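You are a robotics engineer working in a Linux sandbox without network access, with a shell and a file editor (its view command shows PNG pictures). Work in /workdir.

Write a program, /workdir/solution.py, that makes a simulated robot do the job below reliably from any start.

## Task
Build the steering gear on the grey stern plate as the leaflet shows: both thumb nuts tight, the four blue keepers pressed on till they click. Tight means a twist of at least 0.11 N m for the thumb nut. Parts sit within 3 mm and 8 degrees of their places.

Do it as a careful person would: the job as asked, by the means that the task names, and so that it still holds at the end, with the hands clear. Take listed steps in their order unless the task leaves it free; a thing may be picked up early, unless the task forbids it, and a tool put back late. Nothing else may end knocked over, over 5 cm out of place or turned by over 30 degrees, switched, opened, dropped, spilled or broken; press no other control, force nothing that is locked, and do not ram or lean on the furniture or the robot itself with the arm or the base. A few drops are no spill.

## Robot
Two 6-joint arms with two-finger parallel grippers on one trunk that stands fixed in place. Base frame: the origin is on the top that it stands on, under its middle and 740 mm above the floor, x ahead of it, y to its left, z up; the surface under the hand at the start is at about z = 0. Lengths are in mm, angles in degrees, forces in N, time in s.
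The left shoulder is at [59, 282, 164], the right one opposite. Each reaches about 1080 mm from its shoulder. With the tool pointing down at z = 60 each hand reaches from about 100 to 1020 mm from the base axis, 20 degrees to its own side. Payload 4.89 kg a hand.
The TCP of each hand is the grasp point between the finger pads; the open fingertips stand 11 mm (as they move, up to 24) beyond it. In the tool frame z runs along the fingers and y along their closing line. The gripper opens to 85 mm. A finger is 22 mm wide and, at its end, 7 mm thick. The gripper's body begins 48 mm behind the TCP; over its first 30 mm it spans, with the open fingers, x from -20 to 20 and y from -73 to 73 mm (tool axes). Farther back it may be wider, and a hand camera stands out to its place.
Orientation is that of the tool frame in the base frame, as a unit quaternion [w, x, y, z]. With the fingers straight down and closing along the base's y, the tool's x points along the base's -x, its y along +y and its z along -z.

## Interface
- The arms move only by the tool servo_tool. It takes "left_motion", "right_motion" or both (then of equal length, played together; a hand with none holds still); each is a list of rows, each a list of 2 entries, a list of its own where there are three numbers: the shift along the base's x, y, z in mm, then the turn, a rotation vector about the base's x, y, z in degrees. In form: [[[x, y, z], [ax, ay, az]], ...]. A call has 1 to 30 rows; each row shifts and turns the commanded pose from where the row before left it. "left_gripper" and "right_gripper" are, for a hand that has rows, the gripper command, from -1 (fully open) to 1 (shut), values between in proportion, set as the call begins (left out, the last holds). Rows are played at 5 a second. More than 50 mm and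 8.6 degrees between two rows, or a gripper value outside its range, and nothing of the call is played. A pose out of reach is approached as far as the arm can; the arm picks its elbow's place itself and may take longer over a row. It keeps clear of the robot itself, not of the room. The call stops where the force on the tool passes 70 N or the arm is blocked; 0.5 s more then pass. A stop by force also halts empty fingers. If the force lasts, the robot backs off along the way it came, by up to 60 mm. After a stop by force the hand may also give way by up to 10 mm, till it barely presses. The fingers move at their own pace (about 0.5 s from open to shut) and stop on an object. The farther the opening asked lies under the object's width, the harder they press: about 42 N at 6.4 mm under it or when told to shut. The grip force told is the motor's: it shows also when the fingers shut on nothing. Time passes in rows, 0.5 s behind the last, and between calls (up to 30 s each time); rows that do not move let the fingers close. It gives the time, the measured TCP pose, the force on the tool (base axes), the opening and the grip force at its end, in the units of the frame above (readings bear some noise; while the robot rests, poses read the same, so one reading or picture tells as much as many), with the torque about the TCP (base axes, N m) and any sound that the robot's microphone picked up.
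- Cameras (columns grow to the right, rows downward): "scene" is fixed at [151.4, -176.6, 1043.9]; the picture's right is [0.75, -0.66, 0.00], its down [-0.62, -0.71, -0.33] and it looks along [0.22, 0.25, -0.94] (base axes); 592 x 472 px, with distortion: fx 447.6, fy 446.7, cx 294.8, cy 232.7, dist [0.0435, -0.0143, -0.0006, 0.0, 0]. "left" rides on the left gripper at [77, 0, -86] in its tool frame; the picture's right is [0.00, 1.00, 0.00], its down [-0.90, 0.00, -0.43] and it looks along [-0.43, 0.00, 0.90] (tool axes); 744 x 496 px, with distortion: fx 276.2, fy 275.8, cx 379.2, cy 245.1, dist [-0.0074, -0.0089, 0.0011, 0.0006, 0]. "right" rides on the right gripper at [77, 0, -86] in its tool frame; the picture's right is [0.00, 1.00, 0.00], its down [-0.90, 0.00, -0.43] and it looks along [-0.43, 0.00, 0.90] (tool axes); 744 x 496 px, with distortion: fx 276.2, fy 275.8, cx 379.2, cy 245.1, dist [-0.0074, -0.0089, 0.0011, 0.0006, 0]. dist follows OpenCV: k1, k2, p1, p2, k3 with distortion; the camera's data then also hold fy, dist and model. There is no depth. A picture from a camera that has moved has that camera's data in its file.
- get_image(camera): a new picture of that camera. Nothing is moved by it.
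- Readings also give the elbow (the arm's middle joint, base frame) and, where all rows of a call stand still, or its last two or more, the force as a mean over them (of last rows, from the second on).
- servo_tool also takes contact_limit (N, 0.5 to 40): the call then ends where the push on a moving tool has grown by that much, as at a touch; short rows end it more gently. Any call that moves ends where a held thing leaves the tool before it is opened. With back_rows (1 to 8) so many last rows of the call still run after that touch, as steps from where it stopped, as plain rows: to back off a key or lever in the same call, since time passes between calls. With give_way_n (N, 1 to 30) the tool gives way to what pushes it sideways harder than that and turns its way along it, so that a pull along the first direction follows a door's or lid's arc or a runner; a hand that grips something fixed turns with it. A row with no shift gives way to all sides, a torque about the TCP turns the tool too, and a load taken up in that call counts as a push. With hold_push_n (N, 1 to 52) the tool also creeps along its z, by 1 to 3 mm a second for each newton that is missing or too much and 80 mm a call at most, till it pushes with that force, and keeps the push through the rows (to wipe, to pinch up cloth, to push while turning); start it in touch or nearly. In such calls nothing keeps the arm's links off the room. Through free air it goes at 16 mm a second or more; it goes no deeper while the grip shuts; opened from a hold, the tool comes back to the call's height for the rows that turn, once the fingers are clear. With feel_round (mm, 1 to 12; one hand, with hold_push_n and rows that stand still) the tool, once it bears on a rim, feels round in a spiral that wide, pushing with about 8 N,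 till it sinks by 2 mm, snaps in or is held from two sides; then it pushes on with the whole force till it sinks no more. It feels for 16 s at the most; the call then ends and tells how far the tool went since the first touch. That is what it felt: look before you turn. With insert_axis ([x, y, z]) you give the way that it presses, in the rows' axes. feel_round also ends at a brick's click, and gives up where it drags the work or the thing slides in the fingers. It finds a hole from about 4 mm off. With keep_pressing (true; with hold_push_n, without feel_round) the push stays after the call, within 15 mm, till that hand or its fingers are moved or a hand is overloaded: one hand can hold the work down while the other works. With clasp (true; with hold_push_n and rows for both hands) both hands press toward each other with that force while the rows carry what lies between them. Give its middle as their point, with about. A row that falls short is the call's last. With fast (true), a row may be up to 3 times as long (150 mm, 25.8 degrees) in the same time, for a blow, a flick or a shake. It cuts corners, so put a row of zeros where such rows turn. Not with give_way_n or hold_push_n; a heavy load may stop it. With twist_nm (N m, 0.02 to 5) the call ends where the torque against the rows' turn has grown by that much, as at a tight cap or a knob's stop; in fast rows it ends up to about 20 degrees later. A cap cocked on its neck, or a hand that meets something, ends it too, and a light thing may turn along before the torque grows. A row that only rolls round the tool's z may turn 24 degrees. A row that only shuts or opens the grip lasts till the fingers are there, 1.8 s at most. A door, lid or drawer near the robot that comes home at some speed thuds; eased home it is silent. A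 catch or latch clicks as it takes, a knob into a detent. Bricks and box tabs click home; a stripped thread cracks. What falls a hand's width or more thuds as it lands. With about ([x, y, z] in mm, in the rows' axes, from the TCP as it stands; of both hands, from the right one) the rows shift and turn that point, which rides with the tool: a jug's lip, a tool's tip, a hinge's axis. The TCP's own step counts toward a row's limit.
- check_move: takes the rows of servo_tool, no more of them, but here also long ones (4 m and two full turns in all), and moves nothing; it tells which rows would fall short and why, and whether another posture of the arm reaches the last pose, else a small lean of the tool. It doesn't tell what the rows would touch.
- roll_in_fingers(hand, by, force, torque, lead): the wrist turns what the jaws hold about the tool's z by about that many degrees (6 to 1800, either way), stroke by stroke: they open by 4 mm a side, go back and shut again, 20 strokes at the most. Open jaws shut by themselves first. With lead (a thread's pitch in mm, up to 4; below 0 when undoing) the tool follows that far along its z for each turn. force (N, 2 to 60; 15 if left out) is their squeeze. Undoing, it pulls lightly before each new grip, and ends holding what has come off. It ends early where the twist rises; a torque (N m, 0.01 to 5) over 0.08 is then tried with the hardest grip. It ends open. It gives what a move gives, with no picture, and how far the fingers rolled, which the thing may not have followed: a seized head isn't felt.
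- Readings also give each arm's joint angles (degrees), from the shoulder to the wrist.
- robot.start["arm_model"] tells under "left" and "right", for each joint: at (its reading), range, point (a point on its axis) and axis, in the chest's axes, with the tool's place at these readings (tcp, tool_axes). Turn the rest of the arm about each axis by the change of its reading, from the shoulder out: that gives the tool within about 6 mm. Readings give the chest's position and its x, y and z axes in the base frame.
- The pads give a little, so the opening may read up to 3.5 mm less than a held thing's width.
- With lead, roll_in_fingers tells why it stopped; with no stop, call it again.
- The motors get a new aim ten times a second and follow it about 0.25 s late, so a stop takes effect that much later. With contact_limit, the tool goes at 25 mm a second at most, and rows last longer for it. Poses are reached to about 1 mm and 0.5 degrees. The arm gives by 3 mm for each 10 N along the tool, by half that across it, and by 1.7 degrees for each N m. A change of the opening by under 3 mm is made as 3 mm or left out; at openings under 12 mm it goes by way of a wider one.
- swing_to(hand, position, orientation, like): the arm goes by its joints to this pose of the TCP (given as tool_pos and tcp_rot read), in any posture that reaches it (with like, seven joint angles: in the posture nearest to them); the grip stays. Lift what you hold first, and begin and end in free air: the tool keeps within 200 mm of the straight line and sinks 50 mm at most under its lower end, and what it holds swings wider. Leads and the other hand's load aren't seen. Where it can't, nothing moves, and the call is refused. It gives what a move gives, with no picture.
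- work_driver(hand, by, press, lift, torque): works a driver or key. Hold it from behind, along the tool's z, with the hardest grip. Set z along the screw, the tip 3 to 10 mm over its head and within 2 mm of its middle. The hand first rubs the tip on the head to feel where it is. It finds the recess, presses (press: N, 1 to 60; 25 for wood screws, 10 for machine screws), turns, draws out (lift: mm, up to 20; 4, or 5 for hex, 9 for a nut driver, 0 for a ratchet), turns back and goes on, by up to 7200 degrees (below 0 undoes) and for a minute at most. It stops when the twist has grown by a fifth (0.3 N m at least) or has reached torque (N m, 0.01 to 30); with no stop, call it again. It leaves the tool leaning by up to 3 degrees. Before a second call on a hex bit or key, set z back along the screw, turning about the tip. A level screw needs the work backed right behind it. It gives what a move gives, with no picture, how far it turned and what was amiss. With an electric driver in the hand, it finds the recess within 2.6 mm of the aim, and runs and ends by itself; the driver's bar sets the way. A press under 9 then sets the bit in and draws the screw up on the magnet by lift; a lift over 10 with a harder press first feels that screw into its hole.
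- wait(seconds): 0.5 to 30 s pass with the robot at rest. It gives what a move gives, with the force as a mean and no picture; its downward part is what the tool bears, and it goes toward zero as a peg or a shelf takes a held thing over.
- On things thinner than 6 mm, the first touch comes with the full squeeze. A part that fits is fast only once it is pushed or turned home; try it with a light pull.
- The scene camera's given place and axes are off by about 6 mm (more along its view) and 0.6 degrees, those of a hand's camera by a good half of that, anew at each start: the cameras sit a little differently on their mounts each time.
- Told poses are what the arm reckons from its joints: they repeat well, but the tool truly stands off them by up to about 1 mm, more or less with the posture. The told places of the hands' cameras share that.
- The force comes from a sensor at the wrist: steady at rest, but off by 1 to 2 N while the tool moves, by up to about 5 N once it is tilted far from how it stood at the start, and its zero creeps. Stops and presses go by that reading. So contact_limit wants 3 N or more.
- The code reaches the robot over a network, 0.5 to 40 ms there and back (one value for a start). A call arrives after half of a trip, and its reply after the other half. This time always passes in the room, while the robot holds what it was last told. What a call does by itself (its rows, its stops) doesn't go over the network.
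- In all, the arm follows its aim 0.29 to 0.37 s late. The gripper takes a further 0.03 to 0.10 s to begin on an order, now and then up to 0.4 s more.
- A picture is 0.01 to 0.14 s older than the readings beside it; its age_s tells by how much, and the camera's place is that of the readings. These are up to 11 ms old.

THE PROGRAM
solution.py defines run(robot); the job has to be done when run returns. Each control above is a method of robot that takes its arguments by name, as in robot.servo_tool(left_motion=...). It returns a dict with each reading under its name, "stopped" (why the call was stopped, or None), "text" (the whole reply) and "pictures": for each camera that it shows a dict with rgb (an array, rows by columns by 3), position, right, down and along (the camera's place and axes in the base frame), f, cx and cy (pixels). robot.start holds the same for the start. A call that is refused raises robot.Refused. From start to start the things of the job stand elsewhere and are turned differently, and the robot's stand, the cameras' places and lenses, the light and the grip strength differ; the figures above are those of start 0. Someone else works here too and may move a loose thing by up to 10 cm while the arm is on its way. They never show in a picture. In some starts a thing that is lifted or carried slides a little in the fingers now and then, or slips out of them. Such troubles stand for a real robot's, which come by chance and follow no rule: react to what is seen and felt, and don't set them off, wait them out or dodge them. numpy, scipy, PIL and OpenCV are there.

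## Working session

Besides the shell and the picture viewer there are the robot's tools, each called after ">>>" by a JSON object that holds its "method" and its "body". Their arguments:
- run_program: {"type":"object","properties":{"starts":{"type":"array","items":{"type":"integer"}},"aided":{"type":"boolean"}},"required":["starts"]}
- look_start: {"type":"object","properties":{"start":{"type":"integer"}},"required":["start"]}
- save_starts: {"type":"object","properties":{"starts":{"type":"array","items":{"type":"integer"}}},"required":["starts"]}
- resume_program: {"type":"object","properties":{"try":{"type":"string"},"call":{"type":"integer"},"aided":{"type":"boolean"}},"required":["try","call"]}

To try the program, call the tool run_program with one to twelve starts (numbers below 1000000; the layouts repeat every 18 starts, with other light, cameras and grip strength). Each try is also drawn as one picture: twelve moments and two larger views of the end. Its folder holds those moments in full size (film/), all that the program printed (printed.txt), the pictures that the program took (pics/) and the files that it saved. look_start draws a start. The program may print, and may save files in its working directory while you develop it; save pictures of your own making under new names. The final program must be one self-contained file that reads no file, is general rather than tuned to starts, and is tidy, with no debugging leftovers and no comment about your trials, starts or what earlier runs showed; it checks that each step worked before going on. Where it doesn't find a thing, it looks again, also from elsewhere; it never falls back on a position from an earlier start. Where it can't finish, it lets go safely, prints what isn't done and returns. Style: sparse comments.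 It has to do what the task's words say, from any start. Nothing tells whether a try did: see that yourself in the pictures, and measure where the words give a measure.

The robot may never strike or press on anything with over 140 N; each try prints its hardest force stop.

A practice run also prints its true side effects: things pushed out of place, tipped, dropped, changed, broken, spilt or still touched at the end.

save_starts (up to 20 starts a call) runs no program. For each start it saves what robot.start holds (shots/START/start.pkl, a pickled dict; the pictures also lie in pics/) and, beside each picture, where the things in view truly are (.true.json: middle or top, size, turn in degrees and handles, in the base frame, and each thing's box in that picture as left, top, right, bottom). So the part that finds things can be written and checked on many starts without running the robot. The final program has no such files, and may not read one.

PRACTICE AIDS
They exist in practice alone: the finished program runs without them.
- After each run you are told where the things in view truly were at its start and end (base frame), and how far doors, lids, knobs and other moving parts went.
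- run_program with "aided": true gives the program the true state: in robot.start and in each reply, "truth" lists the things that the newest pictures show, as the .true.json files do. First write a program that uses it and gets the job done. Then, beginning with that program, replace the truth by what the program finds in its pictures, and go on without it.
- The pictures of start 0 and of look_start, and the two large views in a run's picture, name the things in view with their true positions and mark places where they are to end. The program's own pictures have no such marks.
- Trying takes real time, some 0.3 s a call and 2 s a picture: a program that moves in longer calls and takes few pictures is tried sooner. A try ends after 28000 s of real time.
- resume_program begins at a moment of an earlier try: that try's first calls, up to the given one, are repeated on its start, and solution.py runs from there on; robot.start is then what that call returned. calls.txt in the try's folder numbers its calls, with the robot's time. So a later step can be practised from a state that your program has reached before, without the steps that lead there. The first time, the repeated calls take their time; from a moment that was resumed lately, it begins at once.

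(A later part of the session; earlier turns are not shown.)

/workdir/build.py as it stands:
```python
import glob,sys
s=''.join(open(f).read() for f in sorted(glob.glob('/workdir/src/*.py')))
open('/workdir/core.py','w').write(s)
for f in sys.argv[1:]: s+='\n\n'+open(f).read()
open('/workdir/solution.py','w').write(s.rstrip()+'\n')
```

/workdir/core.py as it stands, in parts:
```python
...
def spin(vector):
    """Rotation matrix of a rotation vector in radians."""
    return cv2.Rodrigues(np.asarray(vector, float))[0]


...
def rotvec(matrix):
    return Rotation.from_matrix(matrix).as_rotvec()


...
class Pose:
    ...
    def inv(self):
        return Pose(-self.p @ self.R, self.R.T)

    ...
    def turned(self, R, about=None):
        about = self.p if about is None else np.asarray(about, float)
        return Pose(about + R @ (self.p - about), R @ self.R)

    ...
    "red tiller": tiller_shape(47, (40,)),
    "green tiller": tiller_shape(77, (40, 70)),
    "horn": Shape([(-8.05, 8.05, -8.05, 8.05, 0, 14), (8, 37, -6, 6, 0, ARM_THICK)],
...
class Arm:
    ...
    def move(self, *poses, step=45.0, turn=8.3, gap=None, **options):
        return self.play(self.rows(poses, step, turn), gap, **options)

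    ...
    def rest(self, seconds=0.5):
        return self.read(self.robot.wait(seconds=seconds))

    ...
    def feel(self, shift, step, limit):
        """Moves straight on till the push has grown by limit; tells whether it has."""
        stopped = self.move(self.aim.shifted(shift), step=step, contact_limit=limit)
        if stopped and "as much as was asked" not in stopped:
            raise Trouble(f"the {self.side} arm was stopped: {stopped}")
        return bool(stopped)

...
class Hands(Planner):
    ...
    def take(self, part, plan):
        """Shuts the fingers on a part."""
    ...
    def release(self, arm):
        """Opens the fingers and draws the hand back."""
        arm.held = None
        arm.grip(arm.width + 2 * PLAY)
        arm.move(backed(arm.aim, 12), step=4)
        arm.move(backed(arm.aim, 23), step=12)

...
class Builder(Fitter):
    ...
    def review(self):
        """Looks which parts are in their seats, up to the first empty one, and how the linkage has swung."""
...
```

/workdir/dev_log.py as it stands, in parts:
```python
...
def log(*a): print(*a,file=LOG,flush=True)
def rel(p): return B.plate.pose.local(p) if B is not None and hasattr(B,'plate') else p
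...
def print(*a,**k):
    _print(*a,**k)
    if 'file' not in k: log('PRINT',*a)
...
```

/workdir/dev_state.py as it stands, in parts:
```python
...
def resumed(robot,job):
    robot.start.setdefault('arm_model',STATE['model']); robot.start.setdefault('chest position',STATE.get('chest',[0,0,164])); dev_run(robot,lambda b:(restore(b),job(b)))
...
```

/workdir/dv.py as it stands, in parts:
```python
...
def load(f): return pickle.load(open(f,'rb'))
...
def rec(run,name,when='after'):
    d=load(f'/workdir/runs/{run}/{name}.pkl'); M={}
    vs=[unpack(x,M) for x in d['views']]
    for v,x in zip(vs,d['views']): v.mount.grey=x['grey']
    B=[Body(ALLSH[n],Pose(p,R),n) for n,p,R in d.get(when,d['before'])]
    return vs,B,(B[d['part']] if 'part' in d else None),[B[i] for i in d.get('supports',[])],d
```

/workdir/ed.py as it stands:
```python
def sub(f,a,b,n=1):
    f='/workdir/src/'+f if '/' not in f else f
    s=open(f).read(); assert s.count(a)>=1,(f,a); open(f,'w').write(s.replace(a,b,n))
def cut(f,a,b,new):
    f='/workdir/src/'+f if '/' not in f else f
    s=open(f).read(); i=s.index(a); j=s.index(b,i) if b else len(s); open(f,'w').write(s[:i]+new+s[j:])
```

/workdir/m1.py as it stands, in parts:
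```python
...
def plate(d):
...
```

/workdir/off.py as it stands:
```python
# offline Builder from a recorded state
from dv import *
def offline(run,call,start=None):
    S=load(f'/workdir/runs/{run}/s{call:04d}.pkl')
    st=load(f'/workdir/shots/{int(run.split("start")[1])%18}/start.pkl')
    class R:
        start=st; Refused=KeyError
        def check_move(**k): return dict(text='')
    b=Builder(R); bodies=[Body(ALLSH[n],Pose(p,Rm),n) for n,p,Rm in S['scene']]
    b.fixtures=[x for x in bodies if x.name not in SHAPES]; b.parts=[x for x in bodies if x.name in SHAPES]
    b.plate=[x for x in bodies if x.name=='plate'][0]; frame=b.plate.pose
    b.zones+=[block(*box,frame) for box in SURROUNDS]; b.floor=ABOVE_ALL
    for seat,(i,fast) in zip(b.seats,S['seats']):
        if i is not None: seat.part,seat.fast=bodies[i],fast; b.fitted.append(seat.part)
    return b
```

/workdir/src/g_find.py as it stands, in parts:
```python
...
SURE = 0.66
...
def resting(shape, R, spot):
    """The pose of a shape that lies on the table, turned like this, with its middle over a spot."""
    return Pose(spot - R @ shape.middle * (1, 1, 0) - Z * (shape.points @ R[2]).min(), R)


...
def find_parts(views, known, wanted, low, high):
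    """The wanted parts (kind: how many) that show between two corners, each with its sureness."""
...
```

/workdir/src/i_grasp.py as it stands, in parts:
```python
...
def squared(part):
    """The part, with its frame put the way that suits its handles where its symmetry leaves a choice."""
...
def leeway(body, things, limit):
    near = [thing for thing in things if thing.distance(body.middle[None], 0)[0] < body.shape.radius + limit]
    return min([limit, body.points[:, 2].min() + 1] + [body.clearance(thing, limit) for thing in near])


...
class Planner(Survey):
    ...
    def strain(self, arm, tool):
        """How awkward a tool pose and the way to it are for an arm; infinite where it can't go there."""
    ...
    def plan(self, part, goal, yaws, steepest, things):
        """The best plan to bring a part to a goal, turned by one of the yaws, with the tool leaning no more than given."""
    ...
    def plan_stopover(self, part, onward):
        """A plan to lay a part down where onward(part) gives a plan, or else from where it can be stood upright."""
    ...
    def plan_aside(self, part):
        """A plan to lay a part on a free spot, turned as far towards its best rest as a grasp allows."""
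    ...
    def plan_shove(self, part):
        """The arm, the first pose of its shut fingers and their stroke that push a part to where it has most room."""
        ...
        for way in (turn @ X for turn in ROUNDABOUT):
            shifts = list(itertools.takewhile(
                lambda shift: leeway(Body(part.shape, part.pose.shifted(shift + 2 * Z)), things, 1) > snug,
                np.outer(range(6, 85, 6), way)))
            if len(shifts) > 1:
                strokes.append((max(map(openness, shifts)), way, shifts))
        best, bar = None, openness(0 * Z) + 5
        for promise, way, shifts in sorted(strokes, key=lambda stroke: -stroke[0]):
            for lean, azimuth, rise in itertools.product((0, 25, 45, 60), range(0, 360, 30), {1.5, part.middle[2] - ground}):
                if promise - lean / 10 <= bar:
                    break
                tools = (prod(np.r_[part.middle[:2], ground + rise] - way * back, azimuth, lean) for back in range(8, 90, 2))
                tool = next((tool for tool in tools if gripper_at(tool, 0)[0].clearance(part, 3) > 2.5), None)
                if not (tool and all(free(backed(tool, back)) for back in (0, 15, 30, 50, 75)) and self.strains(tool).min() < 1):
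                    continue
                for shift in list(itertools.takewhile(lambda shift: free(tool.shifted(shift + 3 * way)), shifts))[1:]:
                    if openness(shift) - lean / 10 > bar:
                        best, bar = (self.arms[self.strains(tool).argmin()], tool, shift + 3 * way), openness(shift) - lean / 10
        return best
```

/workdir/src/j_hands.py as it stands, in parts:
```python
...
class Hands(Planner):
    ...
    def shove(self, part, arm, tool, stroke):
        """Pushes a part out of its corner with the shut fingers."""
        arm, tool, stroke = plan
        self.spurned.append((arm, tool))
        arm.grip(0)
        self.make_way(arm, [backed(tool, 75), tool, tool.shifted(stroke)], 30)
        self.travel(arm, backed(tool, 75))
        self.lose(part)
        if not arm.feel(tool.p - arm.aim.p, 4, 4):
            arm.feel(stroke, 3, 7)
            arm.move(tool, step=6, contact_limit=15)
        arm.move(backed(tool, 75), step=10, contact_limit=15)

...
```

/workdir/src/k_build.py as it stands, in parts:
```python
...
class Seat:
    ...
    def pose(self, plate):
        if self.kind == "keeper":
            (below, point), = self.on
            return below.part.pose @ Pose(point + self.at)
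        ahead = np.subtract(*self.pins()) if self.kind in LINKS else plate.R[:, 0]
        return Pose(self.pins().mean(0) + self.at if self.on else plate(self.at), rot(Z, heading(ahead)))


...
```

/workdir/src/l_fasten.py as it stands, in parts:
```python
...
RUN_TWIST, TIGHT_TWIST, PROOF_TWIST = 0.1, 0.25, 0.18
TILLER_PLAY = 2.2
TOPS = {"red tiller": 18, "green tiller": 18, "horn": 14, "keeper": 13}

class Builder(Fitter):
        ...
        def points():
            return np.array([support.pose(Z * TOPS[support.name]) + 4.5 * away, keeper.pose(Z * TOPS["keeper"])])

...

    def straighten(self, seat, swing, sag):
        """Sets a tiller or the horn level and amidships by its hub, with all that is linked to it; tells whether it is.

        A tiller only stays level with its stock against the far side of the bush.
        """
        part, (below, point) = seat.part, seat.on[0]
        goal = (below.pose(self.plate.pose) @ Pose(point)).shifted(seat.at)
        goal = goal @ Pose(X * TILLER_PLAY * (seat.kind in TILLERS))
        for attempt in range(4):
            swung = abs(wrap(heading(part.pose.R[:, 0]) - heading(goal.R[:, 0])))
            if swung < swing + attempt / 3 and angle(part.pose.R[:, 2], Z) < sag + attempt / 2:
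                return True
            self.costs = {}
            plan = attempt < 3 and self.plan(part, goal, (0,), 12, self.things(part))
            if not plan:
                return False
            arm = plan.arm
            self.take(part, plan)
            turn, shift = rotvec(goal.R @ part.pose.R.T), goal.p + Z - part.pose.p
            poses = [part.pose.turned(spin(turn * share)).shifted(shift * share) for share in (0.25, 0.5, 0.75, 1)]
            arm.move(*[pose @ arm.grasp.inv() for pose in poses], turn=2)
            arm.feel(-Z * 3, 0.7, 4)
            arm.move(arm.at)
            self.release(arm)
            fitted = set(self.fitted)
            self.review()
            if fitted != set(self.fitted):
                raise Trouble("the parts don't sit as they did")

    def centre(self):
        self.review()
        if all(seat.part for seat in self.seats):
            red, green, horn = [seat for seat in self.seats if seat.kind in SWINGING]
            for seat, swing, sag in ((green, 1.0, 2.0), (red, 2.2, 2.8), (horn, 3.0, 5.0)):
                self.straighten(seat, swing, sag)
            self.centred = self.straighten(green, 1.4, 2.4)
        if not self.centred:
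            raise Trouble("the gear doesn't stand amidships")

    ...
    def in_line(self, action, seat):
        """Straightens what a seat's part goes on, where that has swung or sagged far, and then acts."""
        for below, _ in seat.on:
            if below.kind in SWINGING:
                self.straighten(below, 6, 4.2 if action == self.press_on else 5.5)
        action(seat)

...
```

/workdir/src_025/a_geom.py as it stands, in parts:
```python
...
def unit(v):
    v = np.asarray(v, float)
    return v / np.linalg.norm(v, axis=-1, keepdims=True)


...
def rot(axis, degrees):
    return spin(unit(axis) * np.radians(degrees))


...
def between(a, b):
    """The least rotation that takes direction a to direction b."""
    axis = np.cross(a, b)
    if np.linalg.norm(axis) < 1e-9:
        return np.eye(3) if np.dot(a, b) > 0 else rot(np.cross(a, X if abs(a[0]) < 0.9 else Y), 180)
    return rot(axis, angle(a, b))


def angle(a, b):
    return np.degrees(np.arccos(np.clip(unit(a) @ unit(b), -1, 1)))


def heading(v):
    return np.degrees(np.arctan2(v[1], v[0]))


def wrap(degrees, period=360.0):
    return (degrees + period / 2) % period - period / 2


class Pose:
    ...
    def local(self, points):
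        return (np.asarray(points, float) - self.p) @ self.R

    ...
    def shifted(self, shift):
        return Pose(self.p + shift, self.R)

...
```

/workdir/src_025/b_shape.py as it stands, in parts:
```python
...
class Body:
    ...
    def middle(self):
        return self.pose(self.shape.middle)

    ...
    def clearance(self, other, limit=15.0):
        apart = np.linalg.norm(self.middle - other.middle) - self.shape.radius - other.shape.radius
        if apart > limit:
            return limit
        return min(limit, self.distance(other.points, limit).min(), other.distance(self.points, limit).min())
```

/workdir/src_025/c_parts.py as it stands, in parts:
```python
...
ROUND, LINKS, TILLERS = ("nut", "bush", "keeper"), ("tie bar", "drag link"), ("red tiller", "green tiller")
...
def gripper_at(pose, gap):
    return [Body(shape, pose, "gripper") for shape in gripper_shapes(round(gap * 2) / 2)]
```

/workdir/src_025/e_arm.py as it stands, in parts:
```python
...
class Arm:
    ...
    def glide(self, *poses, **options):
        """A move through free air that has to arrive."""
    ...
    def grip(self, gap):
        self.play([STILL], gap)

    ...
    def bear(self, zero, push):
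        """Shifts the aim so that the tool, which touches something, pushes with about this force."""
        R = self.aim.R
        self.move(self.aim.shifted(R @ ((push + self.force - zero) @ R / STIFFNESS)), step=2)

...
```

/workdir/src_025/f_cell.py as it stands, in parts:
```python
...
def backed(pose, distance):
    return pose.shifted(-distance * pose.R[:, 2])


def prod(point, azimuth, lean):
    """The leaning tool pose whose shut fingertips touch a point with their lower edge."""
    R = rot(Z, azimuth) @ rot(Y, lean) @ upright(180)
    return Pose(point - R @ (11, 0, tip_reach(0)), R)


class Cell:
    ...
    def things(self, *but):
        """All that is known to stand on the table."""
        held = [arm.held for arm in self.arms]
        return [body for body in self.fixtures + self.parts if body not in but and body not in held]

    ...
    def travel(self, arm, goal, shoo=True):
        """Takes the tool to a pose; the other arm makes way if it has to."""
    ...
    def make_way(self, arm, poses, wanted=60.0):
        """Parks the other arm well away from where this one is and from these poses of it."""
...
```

```bash
cd /workdir && python3 - <<'E'
from ed import *
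sub('src/j_hands.py','        arm, tool, stroke = plan\n','')
E
python3 build.py && cat > t41.py <<'E'
from off import *
import sys
def chain(b,seat,part):
    goal=seat.pose(b.plate.pose); goal=Pose(goal.p,rot(Z,heading(goal.R[:,0])))
    def onward(body): return b.plan(body,goal,seat.yaws,seat.steepest,b.things(part))
    for i in range(4):
        t=time.time(); squared(part); b.costs={}
        if onward(part): print(' direct'); return
        p=b.plan_stopover(part,onward)
        if p: part.pose=p.goal.shifted(-3*Z); print(' stopover',angle(p.goal.R[:,2],Z).round(),round(time.time()-t)); continue
        for body in (part,*[x for x in b.things(part,*b.fixtures,*b.fitted) if part.clearance(x,20)<15]):
            b.costs={}; p=b.plan_aside(squared(body))
            if p:
                print(' aside',body.name,'tilt',angle(p.goal.R[:,2],Z).round(),'lean',angle((body.pose@p.tool).R[:,2],-Z).round(),angle((p.goal@p.tool).R[:,2],-Z).round(),'low',(body.shape.points@p.goal.R[2]).min()+p.goal.p[2],p.score,round(time.time()-t))
                body.pose=resting(body.shape,between(p.goal.R[:,2],Z)@p.goal.R,p.goal.p*(1,1,0)); break
            s=b.plan_shove(body)
            if s: print(' shove',body.name,s[2].round(),round(time.time()-t)); body.pose=body.pose.shifted(s[2]); break
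        else: print(' none'); return
import glob
def last(run,kind,f):
    d=load(f'runs/{run}/{f}.pkl'); vs,B,_,_,d=rec(run,f,'before'); t=time.time()
    r=find_parts(vs,B,{kind:1},d['low'],d['high']); P=[x for x in B if x.name=='plate'][0].pose
    print(f,[(P.local(x.middle).round(),round(s,2),angle(x.pose.R[:,2],Z).round()) for x,s in r],round(time.time()-t),flush=True); return r
if sys.argv[1]=='servo':
    for f in ('f06','f07','f08','f10','f16','f17','f19','f20'):
        r=last('025_start13','servo',f)
        if r and r[0][1]>SURE: keep=r[0][0]
    b=offline('025_start13',416); b.parts.append(keep); chain(b,b.seats[0],keep)
else:
    b=offline('025_start15',2167); part=[p for p in b.parts if p.name=='drag link'][0]; chain(b,b.seats[9],part)
    b=offline('025_start16',898); f=sorted(glob.glob('runs/025_start16/f*.pkl'))[-1][-7:-4]; part=last('025_start16','bush',f)[0][0]; b.parts.append(part); chain(b,b.seats[4],part)
E
export OMP_NUM_THREADS=1; (python3 t41.py servo > o1.txt 2>&1 &); python3 t41.py other 2>&1 | tail -20 | cut -c1-200; sleep 100; cat o1.txt | cut -c1-200
```

```text
 aside drag link tilt 36.0 lean 1.0 54.0 low 9.0 -0.01564837346176265 6
 direct
f55 [(array([167.,  45.,   7.]), np.float64(0.87), np.float64(79.0))] 3
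 aside tie bar tilt 0.0 lean 18.0 0.0 low 3.0 0.6479013094226101 14
 none
f06 [(array([ -91., -404.,   24.]), np.float64(0.78), np.float64(157.0))] 23
f07 [(array([ -91., -404.,   24.]), np.float64(0.81), np.float64(158.0))] 20
f08 [(array([ -91., -404.,   25.]), np.float64(0.78), np.float64(158.0))] 15
f10 [(array([ -91., -404.,   24.]), np.float64(0.76), np.float64(157.0))] 13
f16 [(array([ -91., -404.,   24.]), np.float64(0.78), np.float64(158.0))] 15
f17 [(array([ -91., -404.,   24.]), np.float64(0.77), np.float64(157.0))] 10
f19 [(array([ -91., -404.,   24.]), np.float64(0.8), np.float64(157.0))] 11
f20 [(array([ -91., -404.,   24.]), np.float64(0.79), np.float64(158.0))] 19
 stopover 90.0 1
 stopover 0.0 1
 direct
```

```bash
cd /workdir && python3 - <<'E'
from ed import *
f='src/i_grasp.py'
cut(f,'''            for lean, azimuth, rise in itertools.product(''','''                tool = next((tool''','''            starts = [np.r_[part.middle[:2], ground + rise] + aside * np.cross(Z, way)
                      for aside in (0, 4, -4) for rise in {1.5, part.middle[2] - ground}]
            for lean, start, azimuth in itertools.product((0, 25, 45, 60), starts, range(0, 360, 30)):
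                if promise - lean / 10 <= bar:
                    break
                tools = (prod(start - way * back, azimuth, lean) for back in range(8, 90, 2))
''')
E
python3 build.py; export OMP_NUM_THREADS=1; python3 t41.py other 2>&1 | tail -20 | cut -c1-200; grep -n "PRINT\|SHOVE\|DROP" runs/025_start9/log.txt | cut -c1-150
```

```text
 aside drag link tilt 36.0 lean 1.0 54.0 low 9.0 -0.01564837346176265 5
 direct
f55 [(array([167.,  45.,   7.]), np.float64(0.87), np.float64(79.0))] 3
 aside tie bar tilt 0.0 lean 18.0 0.0 low 3.0 0.6479013094226101 17
 shove bush [ -0. -87.   0.] 10
 shove bush [ -0. -81.   0.] 9
 stopover 90.0 5
134:PRINT Trouble while trying to fit the nut: the nut doesn't sit well in the fingers
393:DROP nut 5 23 [   8.61 -288.41  124.13]
396:PRINT Trouble while trying to fit the nut: practice drop: the held thing left the tool
497:DROP nut 21 24 [-89.71  69.58 122.7 ]
500:PRINT Trouble while trying to fit the nut: practice drop: the held thing left the tool
775:PRINT Trouble while trying to fit the horn: the right arm didn't arrive: stopped in row 15 (right hand): the held thing left the tool; the command
889:DROP horn 14 21 [ 20.61 -92.88 126.26]
892:PRINT Trouble while trying to fit the horn: practice drop: the held thing left the tool
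1010:DROP horn 19 21 [-64.82   8.05 124.43]
1013:PRINT Trouble while trying to fit the horn: practice drop: the held thing left the tool
1045:SHOVE horn [58.24 -3.1   9.47]
1046:PRINT Trouble while trying to fit the horn: the horn can't be reached where it lies
1199:PRINT Trouble while trying to fit the drag link: the drag link isn't where it was
1228:SHOVE drag link [91.44 -0.34 17.03]
1293:SHOVE keeper [66.01 18.76  6.04]
1328:DROP keeper 0 15 [ 70.91 -93.35  40.84]
1331:PRINT Trouble while trying to fit the keeper: practice drop: the held thing left the tool
1456:DROP keeper 15 16 [-71.09 -48.74 124.07]
1459:PRINT Trouble while trying to fit the keeper: practice drop: the held thing left the tool
1497:DROP keeper 1 10 [43.87 69.48 62.67]
1500:PRINT Trouble while trying to fit the keeper: practice drop: the held thing left the tool
1813:PRINT The steering gear is built.
```

```bash
cd /workdir && python3 mkstate.py 025_start14 1862 && cat > dev4.py <<'E'
def trial(b,shift,left,down=4,keep=False,reset=False):
    seat=next(s for s in b.seats if s.kind=='green tiller')
    part,(below,point)=seat.part,seat.on[0]
    goal=(below.pose(b.plate.pose)@Pose(point)).shifted(seat.at)@Pose(X*shift,rot(Y,-left))
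    b.costs={}; plan=b.plan(part,goal,(0,),12,b.things(part))
    arm=plan.arm; b.take(part,plan); t0=angle(part.pose.R[:,2],Z)
    turn=rotvec(goal.R@part.pose.R.T)
    poses=[part.pose.turned(spin(turn*share)).shifted((goal.p+Z-part.pose.p)*share) for share in (0.25,0.5,0.75,1)]
    r0=arm.rest(); arm.move(*[pose@arm.grasp.inv() for pose in poses],turn=2); r1=arm.rest()
    arm.feel(-Z*3,0.7,down); r2=arm.rest()
    if not keep: arm.move(arm.at)
    b.release(arm); b.review()
    d=lambda r:(np.subtract(r[arm.side+'_force'],r0[arm.side+'_force']).round(1).tolist(),np.subtract(r[arm.side+'_torque'],r0[arm.side+'_torque']).round(2).tolist())
    t=angle(part.pose.R[:,2],Z)
    log('TRIAL','reset' if reset else '',shift,left,down,keep,arm.side,'close',(goal@plan.tool).R[:2,1].round(1),f'{t0:.1f}',d(r1),d(r2),'->',rel(part.pose.p),round(t,1),'keeper',rel(b.seats[-2].part.pose.p))
    return t
def job(b):
    b.review()
    for args in [(2.2,1.0),(2.2,1.7),(1.5,1.0),(3.0,1.5),(2.2,0.5),(2.2,1.0,4,True),(1.5,1.7),(3.0,2.2),(2.2,1.0),(2.2,1.7),(1.5,1.0),(3.0,1.5)]:
        if trial(b,*args)<2.3: trial(b,-1.5,3.5,reset=True)
def run(robot): resumed(robot,job)
E
python3 build.py dev_log.py dev_state.py dev4.py; python3 - <<'E'
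from core import *
print((Pose(X*0,rot(Y,-2))((-70,0,0))))
E
```

```text
[-69.95735789   0.          -2.44296477]
```

>>> {"method": "resume_program", "body": {"try": "025_start14", "call": 1862}}

```text
start 14: the program ran to its end; ended at 3561 s after 648 calls; force stops 0; side effects: none; picture: runs/027_start14/film.png
truly, at the start (base frame, mm): steering servo middle [186.0, -263.0, 32.0], turned -175.0 degrees; rudder bush middle [508.0, 185.0, 14.0], turned -6.0 degrees; rudder bush middle [219.0, -6.0, 14.0], turned -81.0 degrees; red tiller middle [452.0, 248.0, 7.0], turned -177.0 degrees; green tiller middle [422.0, -60.0, 9.0], turned -90.0 degrees; servo horn middle [177.0, -145.0, 10.0], turned 71.0 degrees; tie bar middle [495.0, 77.0, 14.0], turned -90.0 degrees; drag link middle [459.0, 64.0, 14.0], turned -89.0 degrees; thumb nut middle [209.0, 227.0, 11.0], turned -167.0 degrees; thumb nut middle [540.0, -245.0, 11.0], turned 69.0 degrees; link keeper middle [133.0, 104.0, 7.0], turned 127.0 degrees; link keeper middle [398.0, 177.0, 7.0], turned 42.0 degrees; link keeper middle [503.0, -56.0, 7.0], turned -81.0 degrees; link keeper middle [354.0, -212.0, 7.0], turned -162.0 degrees; leaflet middle [658.0, 19.0, 133.0], turned -88.0 degrees; fore deck middle [535.0, 441.0, 9.0], turned -90.0 degrees
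truly, at the end (base frame, mm): steering servo middle [270.0, 110.0, 45.0], turned -91.0 degrees; rudder bush middle [370.0, 120.0, 50.0], turned -38.0 degrees; rudder bush middle [370.0, 20.0, 50.0], turned 45.0 degrees; red tiller middle [350.0, 120.0, 57.0], turned -90.0 degrees; green tiller middle [335.0, 20.0, 56.0], turned -91.0 degrees; servo horn middle [284.0, 96.0, 73.0], turned -91.0 degrees; tie bar middle [329.0, 70.0, 70.0], turned -90.0 degrees; drag link middle [299.0, 58.0, 69.0], turned -91.0 degrees; thumb nut middle [270.0, 151.0, 63.0], turned -152.0 degrees; thumb nut middle [270.0, 69.0, 63.0], turned 108.0 degrees; link keeper middle [300.0, 95.0, 81.0], turned 86.0 degrees; link keeper middle [329.0, 120.0, 80.0], turned -10.0 degrees; link keeper middle [328.0, 20.0, 79.0], turned -40.0 degrees; link keeper middle [298.0, 20.0, 77.0], turned -115.0 degrees; leaflet middle [658.0, 19.0, 133.0], turned -88.0 degrees; wheelhouse roof middle [280.0, 390.0, 12.0], turned -90.0 degrees
Not done: the linkage isn't centred
calls 648 time 3560.9 cpu 86
```

```bash
cd /workdir; grep TRIAL runs/027_start14/log.txt | sed -E 's/ +/ /g' | cut -c1-220
```

```text
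TRIAL 2.2 1.0 4 False left close [0. 1.] 4.2 ([-5.0, 1.7, 0.9], [0.01, 0.13, -0.01]) ([-3.8, 0.1, 0.9], [-0.11, 0.12, 0.0]) -> [ -0.79 -50.67 64.09] 3.7 keeper [-71.21 -49.24 70.22]
TRIAL 2.2 1.7 4 False left close [0. 1.] 3.8 ([-3.8, 1.6, -0.1], [0.04, 0.06, -0.02]) ([-5.6, 0.8, 3.2], [0.02, 0.04, -0.01]) -> [ 0.05 -50.54 63.68] 1.4 keeper [-70.14 -49.01 72.54]
TRIAL reset -1.5 3.5 4 False left close [0. 1.] 1.5 ([3.0, -1.7, 0.0], [-0.1, -0.1, -0.01]) ([0.1, -2.2, 0.2], [-0.06, -0.01, -0.02]) -> [ -1.6 -51.13 64.02] 4.4 keeper [-72.01 -49.09 69.56]
TRIAL 1.5 1.0 4 False left close [0. 1.] 4.3 ([-3.3, -0.9, -2.7], [-0.1, 0.03, -0.02]) ([-0.9, -1.3, -2.3], [-0.12, -0.08, -0.03]) -> [ -0.65 -50.62 63.93] 3.3 keeper [-71.13 -50. 70.55]
TRIAL 3.0 1.5 4 False left close [0. 1.] 3.5 ([-3.0, -0.4, -0.2], [-0.09, 0.23, -0.01]) ([-4.3, 1.1, 2.4], [-0.06, 0.24, -0.01]) -> [ 0.11 -50.6 63.54] 1.2 keeper [-70.04 -50.14 72.72]
TRIAL reset -1.5 3.5 4 False left close [0. 1.] 1.2 ([0.8, -0.9, -0.9], [0.05, 0.11, 0.0]) ([0.3, -0.5, -0.3], [0.03, 0.03, 0.0]) -> [ -1.48 -51.27 64.04] 4.0 keeper [-71.91 -49.85 69.89]
TRIAL 2.2 0.5 4 False left close [0. 1.] 4.1 ([-4.3, -1.3, -1.1], [-0.07, 0.16, 0.0]) ([-4.6, -1.9, -0.5], [-0.09, 0.17, 0.01]) -> [ -1.08 -50.89 64.13] 4.2 keeper [-71.59 -50.7 69.76]
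TRIAL 2.2 1.0 4 True left close [0. 1.] 4.3 ([-3.7, 0.0, -0.2], [-0.03, 0.13, -0.02]) ([-3.6, 2.7, 1.0], [0.01, 0.12, -0.01]) -> [ -0.56 -50.6 63.91] 3.1 keeper [-71. -48.77 70.62]
TRIAL 1.5 1.7 4 False left close [0. 1.] 3.3 ([-2.9, -1.4, -0.1], [-0.08, 0.1, 0.0]) ([-1.2, -2.3, 0.0], [-0.07, -0.05, 0.01]) -> [ -0.67 -50.62 64.04] 3.5 keeper [-71.12 -49.07 70.51]
TRIAL 3.0 2.2 4 False left close [0. 1.] 3.5 ([-5.2, 0.2, -0.2], [0.02, 0.08, -0.02]) ([-4.9, 0.1, 2.9], [-0.01, 0.11, -0.01]) -> [ -0.91 -50.72 64.02] 3.8 keeper [-71.46 -49.44 69.91]
TRIAL 2.2 1.0 4 False left close [0. 1.] 3.9 ([-2.5, -1.3, -1.0], [0.02, 0.04, -0.01]) ([-0.8, -2.7, -0.5], [-0.06, -0.02, 0.0]) -> [ -0.05 -50.63 63.75] 1.5 keeper [-70.21 -49.28 72.33]
TRIAL reset -1.5 3.5 4 False left close [0. 1.] 1.6 ([0.4, -0.5, -0.7], [-0.01, -0.01, -0.01]) ([0.3, -0.8, -0.3], [0.01, 0.02, -0.01]) -> [ -1.54 -51.24 64.13] 4.6 keeper [-71.92 -49.91 69.44]
TRIAL 2.2 1.7 4 False left close [0. 1.] 4.6 ([-5.2, -0.5, 0.1], [-0.12, 0.01, -0.02]) ([-5.0, -1.1, 0.4], [-0.09, -0.05, -0.02]) -> [ -0.58 -50.61 63.91] 3.1 keeper [-71.08 -49.65 70.69]
TRIAL 1.5 1.0 4 False left close [0. 1.] 3.2 ([-2.4, 0.8, -0.2], [0.02, 0.07, 0.0]) ([-0.9, 0.0, 2.4], [-0.1, 0.01, -0.01]) -> [ -0.14 -50.8 63.75] 1.6 keeper [-70.36 -49.4 72.14]
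TRIAL reset -1.5 3.5 4 False left close [0. 1.] 1.8 ([1.3, -1.2, -0.4], [-0.04, 0.02, -0.01]) ([0.1, -1.9, -0.3], [-0.01, 0.01, -0.01]) -> [ -1.51 -51.27 63.92] 3.9 keeper [-71.95 -49.72 69.83]
TRIAL 3.0 1.5 4 False left close [0. 1.] 4.0 ([-5.7, -1.8, -1.4], [-0.05, 0.19, -0.03]) ([-4.4, -1.6, -0.8], [-0.05, 0.15, -0.02]) -> [ -0.86 -50.76 64.04] 3.9 keeper [-71.38 -49.61 70.07]
```

```bash
cd /workdir && python3 - <<'E'
from ed import *
f='./dev4.py'
sub(f,"    arm.feel(-Z*3,0.7,down); r2=arm.rest()\n","""    arm.move(arm.aim.shifted(-Z*2),step=0.7); r2=arm.rest()
    for _ in range(3):
        miss=down-(r2[arm.side+'_force'][2]-r0[arm.side+'_force'][2])
        if miss<1.5: break
        arm.move(arm.aim.shifted(-Z*miss/3.4),step=0.7); r2=arm.rest()
""")
cut(f,"    for args in","        if trial","    for args in [(2.2,1.0,8),(2.2,1.0,8,True),(2.2,0,8),(2.2,1.7,8),(3.0,1.5,8,True),(2.2,0,8,True),(2.2,1.0,8),(2.2,1.0,8,True),(2.2,0,8),(2.2,1.7,8),(3.0,1.5,8,True),(2.2,0,8,True)]:\n")
E
python3 build.py dev_log.py dev_state.py dev4.py
```

```text
(no output)
```

>>> {"method": "resume_program", "body": {"try": "025_start14", "call": 1862}}

```text
start 14: the program ran to its end; ended at 3480 s after 611 calls; force stops 0; side effects: none; picture: runs/028_start14/film.png
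truly, at the start (base frame, mm): steering servo middle [186.0, -263.0, 32.0], turned -175.0 degrees; rudder bush middle [508.0, 185.0, 14.0], turned -6.0 degrees; rudder bush middle [219.0, -6.0, 14.0], turned -81.0 degrees; red tiller middle [452.0, 248.0, 7.0], turned -177.0 degrees; green tiller middle [422.0, -60.0, 9.0], turned -90.0 degrees; servo horn middle [177.0, -145.0, 10.0], turned 71.0 degrees; tie bar middle [495.0, 77.0, 14.0], turned -90.0 degrees; drag link middle [459.0, 64.0, 14.0], turned -89.0 degrees; thumb nut middle [209.0, 227.0, 11.0], turned -167.0 degrees; thumb nut middle [540.0, -245.0, 11.0], turned 69.0 degrees; link keeper middle [133.0, 104.0, 7.0], turned 127.0 degrees; link keeper middle [398.0, 177.0, 7.0], turned 42.0 degrees; link keeper middle [503.0, -56.0, 7.0], turned -81.0 degrees; link keeper middle [354.0, -212.0, 7.0], turned -162.0 degrees; leaflet middle [658.0, 19.0, 133.0], turned -88.0 degrees; fore deck middle [535.0, 441.0, 9.0], turned -90.0 degrees
truly, at the end (base frame, mm): steering servo middle [270.0, 110.0, 45.0], turned -91.0 degrees; rudder bush middle [370.0, 120.0, 50.0], turned -38.0 degrees; rudder bush middle [370.0, 19.0, 50.0], turned 45.0 degrees; red tiller middle [350.0, 120.0, 57.0], turned -90.0 degrees; green tiller middle [335.0, 20.0, 56.0], turned -91.0 degrees; servo horn middle [284.0, 96.0, 73.0], turned -91.0 degrees; tie bar middle [329.0, 70.0, 70.0], turned -90.0 degrees; drag link middle [299.0, 58.0, 70.0], turned -90.0 degrees; thumb nut middle [270.0, 151.0, 63.0], turned -152.0 degrees; thumb nut middle [270.0, 69.0, 63.0], turned 108.0 degrees; link keeper middle [300.0, 96.0, 80.0], turned 86.0 degrees; link keeper middle [329.0, 120.0, 80.0], turned -11.0 degrees;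 link keeper middle [328.0, 20.0, 79.0], turned -40.0 degrees; link keeper middle [298.0, 20.0, 77.0], turned -115.0 degrees; leaflet middle [658.0, 19.0, 133.0], turned -88.0 degrees; wheelhouse roof middle [280.0, 390.0, 12.0], turned -90.0 degrees
Not done: the linkage isn't centred
calls 611 time 3479.6 cpu 63
```

```bash
cd /workdir; grep TRIAL runs/028_start14/log.txt | grep -v reset | sed -E 's/ +/ /g' | cut -c1-220
```

```text
TRIAL 2.2 1.0 8 False left close [0. 1.] 4.1 ([-3.5, 1.0, 0.5], [0.09, 0.21, 0.0]) ([-5.4, 2.1, 7.4], [0.06, 0.23, 0.0]) -> [ -0.56 -50.62 63.88] 2.8 keeper [-70.98 -49.33 70.77]
TRIAL 2.2 1.0 8 True left close [0. 1.] 3.3 ([-3.2, 1.0, -0.2], [-0.1, 0.12, 0.0]) ([-5.6, 1.6, 7.8], [-0.04, 0.22, 0.01]) -> [ -0.8 -50.64 64. ] 3.6 keeper [-71.3 -49.44 70.19]
TRIAL 2.2 0 8 False left close [0. 1.] 3.6 ([-3.4, -0.9, 0.3], [0.01, 0.11, -0.02]) ([-5.6, 0.3, 7.8], [0.01, 0.19, -0.01]) -> [ -0.6 -50.8 63.91] 2.8 keeper [-70.98 -49.24 70.9 ]
TRIAL 2.2 1.7 8 False left close [0. 1.] 3.1 ([-4.4, 0.3, -0.7], [-0.01, 0.13, 0.0]) ([-6.4, 1.5, 7.8], [0.02, 0.14, 0.02]) -> [ -0.73 -50.51 64.01] 3.5 keeper [-71.31 -48.95 70.35]
TRIAL 3.0 1.5 8 True left close [0. 1.] 3.6 ([-4.9, -0.4, -0.5], [-0.08, 0.15, 0.0]) ([-6.2, 0.7, 7.9], [-0.1, 0.14, 0.01]) -> [ -0.61 -50.64 63.94] 3.2 keeper [-71.08 -49.33 70.62]
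TRIAL 2.2 0 8 True left close [0. 1.] 3.2 ([-3.4, 0.9, -0.1], [-0.09, 0.08, 0.0]) ([-5.4, 1.4, 8.7], [-0.09, 0.14, -0.02]) -> [ -1.4 -51. 64.06] 4.8 keeper [-72.08 -50.51 69.21]
TRIAL 2.2 1.0 8 False left close [0. 1.] 4.7 ([-2.7, 0.6, -1.9], [-0.2, 0.18, -0.01]) ([-5.0, 2.0, 6.9], [-0.13, 0.26, 0.0]) -> [ -0.92 -50.82 64. ] 4.0 keeper [-71.38 -49.54 69.85]
TRIAL 2.2 1.0 8 True left close [0. 1.] 4.1 ([-4.1, -1.0, -0.7], [0.06, 0.15, -0.01]) ([-5.5, -0.6, 6.8], [0.05, 0.17, 0.0]) -> [ -0.63 -50.58 63.99] 3.2 keeper [-71.16 -49.2 70.64]
TRIAL 2.2 0 8 False left close [0. 1.] 3.4 ([-3.3, -0.2, -0.1], [-0.01, 0.1, -0.01]) ([-6.3, 1.1, 8.0], [-0.01, 0.18, -0.01]) -> [ -0.45 -50.67 63.9 ] 2.7 keeper [-70.9 -50.28 71.07]
TRIAL 2.2 1.7 8 False left close [0. 1.] 2.9 ([-2.6, -0.4, -1.8], [-0.08, 0.13, 0.0]) ([-3.5, 0.7, 6.7], [-0.07, 0.09, 0.0]) -> [ -0.02 -50.55 63.68] 1.3 keeper [-70.23 -49.32 72.51]
TRIAL 3.0 1.5 8 True left close [0. 1.] 4.1 ([-5.6, -1.5, -1.1], [-0.17, 0.15, -0.02]) ([-6.7, -0.1, 7.4], [-0.21, 0.15, -0.02]) -> [ 0.04 -50.52 63.58] 1.3 keeper [-70.14 -49.27 72.57]
TRIAL 2.2 0 8 True left close [0. 1.] 4.3 ([-2.3, 1.3, -0.9], [-0.01, 0.16, -0.01]) ([-5.1, 2.6, 6.8], [0.06, 0.22, -0.01]) -> [ -0.64 -50.92 63.87] 2.8 keeper [-71.13 -50.07 70.81]
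```

```bash
cd /workdir && python3 - <<'E'
from ed import *
f='./dev4.py'
cut(f,"def job(b):","def run(",'''def stroke(b,off,push,slope,run):
    seat=next(s for s in b.seats if s.kind=='green tiller'); part=seat.part
    away=unit(part.pose.R[:,0]*(1,1,0)); t0=angle(part.pose.R[:,2],Z); b.costs={}
    point=part.pose(Z*18)+off*away; opts=[]
    for arm,azimuth,lean in itertools.product(b.arms,range(0,360,20),(15,25)):
        pose=prod(point,azimuth,lean); cost=b.strain(arm,pose)+(lean/100)**2+abs(pose.R[:,0]@away)*0.3
        if cost<np.inf and min(leeway(body,b.things(part,b.seats[0].part),5) for body in gripper_at(pose,0))>2: opts.append((cost,arm,pose))
    _,arm,pose=min(opts,key=lambda o:o[0]); pose=pose.shifted(Z*3)
    arm.grip(0); b.make_way(arm,[backed(pose,50),pose],25); b.travel(arm,backed(pose,50)); arm.glide(backed(pose,12),pose,step=10)
    arm.rest(); zero=arm.force; arm.feel(-Z*8,0.7,3); p0=arm.at.p
    for _ in range(2): arm.bear(zero,-Z*push)
    arm.move(arm.aim.shifted(away*run),step=0.8); arm.rest(); f=(arm.force-zero).round(1); p1=arm.at.p
    up=push/3.4+2
    arm.move(arm.aim.shifted(Z*up+away*up*slope),step=0.3)
    arm.move(arm.aim.shifted(Z*4),step=2); arm.move(backed(arm.aim,45),step=15)
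    b.review(); t=angle(part.pose.R[:,2],Z)
    log('TRIAL stroke',off,push,slope,run,arm.side,f'{t0:.1f}',f,(p1-p0).round(1),'->',rel(part.pose.p),round(t,1),'keeper',rel(b.seats[-2].part.pose.p))
    return t
def job(b):
    b.review()
    for args in [(0,8,0.3,3),(-3,8,0.3,3),(3,8,0.3,2),(0,4,0.5,3),(-3,4,0.5,4),(0,8,0,3),(0,8,0.3,3),(-3,8,0.3,3),(3,8,0.3,2),(0,4,0.5,3),(-3,4,0.5,4),(0,8,0,3)]:
        if stroke(b,*args)<2.3: trial(b,-1.5,3.5,2,reset=True)
''')
E
python3 build.py dev_log.py dev_state.py dev4.py
```

```text
(no output)
```

>>> {"method": "resume_program", "body": {"try": "025_start14", "call": 1862}}

```text
start 14: the program ran to its end; ended at 3478 s after 569 calls; force stops 0; side effects: none; picture: runs/029_start14/film.png
truly, at the start (base frame, mm): steering servo middle [186.0, -263.0, 32.0], turned -175.0 degrees; rudder bush middle [508.0, 185.0, 14.0], turned -6.0 degrees; rudder bush middle [219.0, -6.0, 14.0], turned -81.0 degrees; red tiller middle [452.0, 248.0, 7.0], turned -177.0 degrees; green tiller middle [422.0, -60.0, 9.0], turned -90.0 degrees; servo horn middle [177.0, -145.0, 10.0], turned 71.0 degrees; tie bar middle [495.0, 77.0, 14.0], turned -90.0 degrees; drag link middle [459.0, 64.0, 14.0], turned -89.0 degrees; thumb nut middle [209.0, 227.0, 11.0], turned -167.0 degrees; thumb nut middle [540.0, -245.0, 11.0], turned 69.0 degrees; link keeper middle [133.0, 104.0, 7.0], turned 127.0 degrees; link keeper middle [398.0, 177.0, 7.0], turned 42.0 degrees; link keeper middle [503.0, -56.0, 7.0], turned -81.0 degrees; link keeper middle [354.0, -212.0, 7.0], turned -162.0 degrees; leaflet middle [658.0, 19.0, 133.0], turned -88.0 degrees; fore deck middle [535.0, 441.0, 9.0], turned -90.0 degrees
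truly, at the end (base frame, mm): steering servo middle [270.0, 110.0, 45.0], turned -91.0 degrees; rudder bush middle [370.0, 120.0, 50.0], turned -38.0 degrees; rudder bush middle [370.0, 19.0, 51.0], turned 45.0 degrees; red tiller middle [350.0, 120.0, 57.0], turned -90.0 degrees; green tiller middle [335.0, 20.0, 56.0], turned -92.0 degrees; servo horn middle [284.0, 96.0, 73.0], turned -91.0 degrees; tie bar middle [328.0, 70.0, 70.0], turned -91.0 degrees; drag link middle [299.0, 58.0, 69.0], turned -91.0 degrees; thumb nut middle [270.0, 151.0, 63.0], turned -152.0 degrees; thumb nut middle [270.0, 69.0, 63.0], turned 108.0 degrees; link keeper middle [300.0, 95.0, 81.0], turned 86.0 degrees; link keeper middle [329.0, 120.0, 80.0], turned -10.0 degrees; link keeper middle [327.0, 20.0, 79.0], turned -41.0 degrees; link keeper middle [297.0, 21.0, 76.0], turned -115.0 degrees; leaflet middle [658.0, 19.0, 133.0], turned -88.0 degrees; wheelhouse roof middle [280.0, 390.0, 12.0], turned -90.0 degrees
Not done: the linkage isn't centred
calls 569 time 3478.2 cpu 64
```

```bash
cd /workdir; grep TRIAL runs/029_start14/log.txt | grep -v reset | sed -E 's/ +/ /g' | cut -c1-220
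```

```text
TRIAL stroke 0 8 0.3 3 left 3.7 [-3.2 1.4 7.6] [ 2.5 -0.5 -0.5] -> [ -0.71 -51.25 63.75] 2.8 keeper [-71.12 -51.88 70.85]
TRIAL stroke -3 8 0.3 3 left 2.8 [-2.8 0.3 5.8] [ 2.7 -0.3 -0.5] -> [ -0.7 -51.24 63.77] 2.9 keeper [-71.15 -52.15 70.8 ]
TRIAL stroke 3 8 0.3 2 left 2.9 [-1.8 1.4 7.4] [ 1.5 -0.6 -0.2] -> [ -0.68 -51.26 63.88] 2.9 keeper [-71.09 -52.45 70.79]
TRIAL stroke 0 4 0.5 3 left 2.9 [-1.2 0.4 3.6] [ 2.3 -0.4 -0.3] -> [ -0.72 -51.16 63.83] 2.7 keeper [-71.13 -52.61 70.83]
TRIAL stroke -3 4 0.5 4 left 2.7 [-2. 0.9 3.2] [ 2.9 -0.1 -0.3] -> [ -0.09 -50.89 63.42] 1.3 keeper [-70.26 -52.58 72.16]
TRIAL stroke 0 8 0 3 right 4.5 [-1.1 1.5 5.1] [ 2.1 0.1 -0.7] -> [ -1.19 -51.46 64.09] 4.4 keeper [-71.72 -50.03 69.7 ]
TRIAL stroke 0 8 0.3 3 right 4.4 [-3.2 -0.7 7.3] [ 2.7 1. -0.7] -> [ 0.15 -50.69 63.73] 1.4 keeper [-70.05 -49.4 72.81]
TRIAL stroke -3 8 0.3 3 right 4.1 [-2.5 -0.9 8. ] [ 2.4 0.9 -0.7] -> [ -0.75 -51.17 63.96] 3.2 keeper [-71.19 -49.21 70.74]
TRIAL stroke 3 8 0.3 2 right 3.2 [-1.8 0. 7.9] [ 1.2 0.8 -0.4] -> [ -0.54 -50.81 63.95] 2.8 keeper [-70.96 -49.15 71.18]
TRIAL stroke 0 4 0.5 3 right 2.8 [-1.3 0.3 3.1] [2.2 0.1 0. ] -> [ -0.04 -50.58 63.63] 1.3 keeper [-70.24 -49.26 72.42]
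TRIAL stroke -3 4 0.5 4 right 4.7 [-2.5 0.5 2.6] [ 3.1 0. -0.4] -> [ -0.61 -51.18 63.79] 2.8 keeper [-71.03 -49.57 71.06]
TRIAL stroke 0 8 0 3 right 2.8 [-2.9 0. 7.8] [ 2.5 0.4 -0.5] -> [ 0.13 -50.64 63.58] 1.1 keeper [-70.02 -49.17 72.85]
```

```bash
cd /workdir && python3 - <<'E'
from ed import *
f='src/l_fasten.py'
sub(f,'TILLER_PLAY = 2.2\n','TILLER_PLAY = Pose(2.5 * X, rot(Y, -1.6))\n')
cut(f,'    def straighten(self','            arm = plan.arm','''    def straighten(self, seat, swing, sag, tries=3):
        """Sets a tiller or the horn level and amidships by its hub, with all that is linked to it; tells whether it is.

        A tiller only stays level with its stock against the far side of the bush.
        """
        part, (below, point) = seat.part, seat.on[0]
        goal = (below.pose(self.plate.pose) @ Pose(point)).shifted(seat.at)
        goal = goal @ TILLER_PLAY if seat.kind in TILLERS else goal
        for attempt in range(tries + 1):
            swung = abs(wrap(heading(part.pose.R[:, 0]) - heading(goal.R[:, 0])))
            if swung < swing + min(attempt / 3, 0.6) and angle(part.pose.R[:, 2], Z) < sag:
                return True
            self.costs = {}
            plan = attempt < tries and self.plan(part, goal, (0,), 12, self.things(part))
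            if not plan:
                return False
''')
sub(f,'''((green, 1.0, 2.0), (red, 2.2, 2.8), (horn, 3.0, 5.0)):
                self.straighten(seat, swing, sag)
            self.centred = self.straighten(green, 1.4, 2.4)''','''((green, 1.5, 5.0), (red, 2.5, 3.0), (horn, 3.5, 5.0)):
                self.straighten(seat, swing, sag)
            self.centred = self.straighten(green, 1.2, 2.2, tries=10) or self.straighten(green, 1.5, 4.0)''')
sub(f,'4.2 if action == self.press_on else 5.5','4.7 if action == self.press_on else 5.5')
E
sed -n '/def straighten/,/def unseat/p' src/l_fasten.py; grep -h "press_on\|straighten" runs/025_start{7,9,11,12,14}/log.txt | grep -c "straighten<in_line"; for s in 7 9 11 12 14; do awk '/STEP press/{f=1} /STEP centre/{f=0} f' runs/025_start$s/log.txt | grep -c "grip<take"; done
```

```text
    def straighten(self, seat, swing, sag, tries=3):
        """Sets a tiller or the horn level and amidships by its hub, with all that is linked to it; tells whether it is.

        A tiller only stays level with its stock against the far side of the bush.
        """
        part, (below, point) = seat.part, seat.on[0]
        goal = (below.pose(self.plate.pose) @ Pose(point)).shifted(seat.at)
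        goal = goal @ TILLER_PLAY if seat.kind in TILLERS else goal
        for attempt in range(tries + 1):
            swung = abs(wrap(heading(part.pose.R[:, 0]) - heading(goal.R[:, 0])))
            if swung < swing + min(attempt / 3, 0.6) and angle(part.pose.R[:, 2], Z) < sag:
                return True
            self.costs = {}
            plan = attempt < tries and self.plan(part, goal, (0,), 12, self.things(part))
            if not plan:
                return False
            arm = plan.arm
            self.take(part, plan)
            turn, shift = rotvec(goal.R @ part.pose.R.T), goal.p + Z - part.pose.p
            poses = [part.pose.turned(spin(turn * share)).shifted(shift * share) for share in (0.25, 0.5, 0.75, 1)]
            arm.move(*[pose @ arm.grasp.inv() for pose in poses], turn=2)
            arm.feel(-Z * 3, 0.7, 4)
            arm.move(arm.at)
            self.release(arm)
            fitted = set(self.fitted)
            self.review()
            if fitted != set(self.fitted):
                raise Trouble("the parts don't sit as they did")

    def centre(self):
        self.review()
        if all(seat.part for seat in self.seats):
            red, green, horn = [seat for seat in self.seats if seat.kind in SWINGING]
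            for seat, swing, sag in ((green, 1.5, 5.0), (red, 2.5, 3.0), (horn, 3.5, 5.0)):
                self.straighten(seat, swing, sag)
            self.centred = self.straighten(green, 1.2, 2.2, tries=10) or self.straighten(green, 1.5, 4.0)
        if not self.centred:
            raise Trouble("the gear doesn't stand amidships")

    def unseat(self, seat):
14
4
0
0
0
8
```

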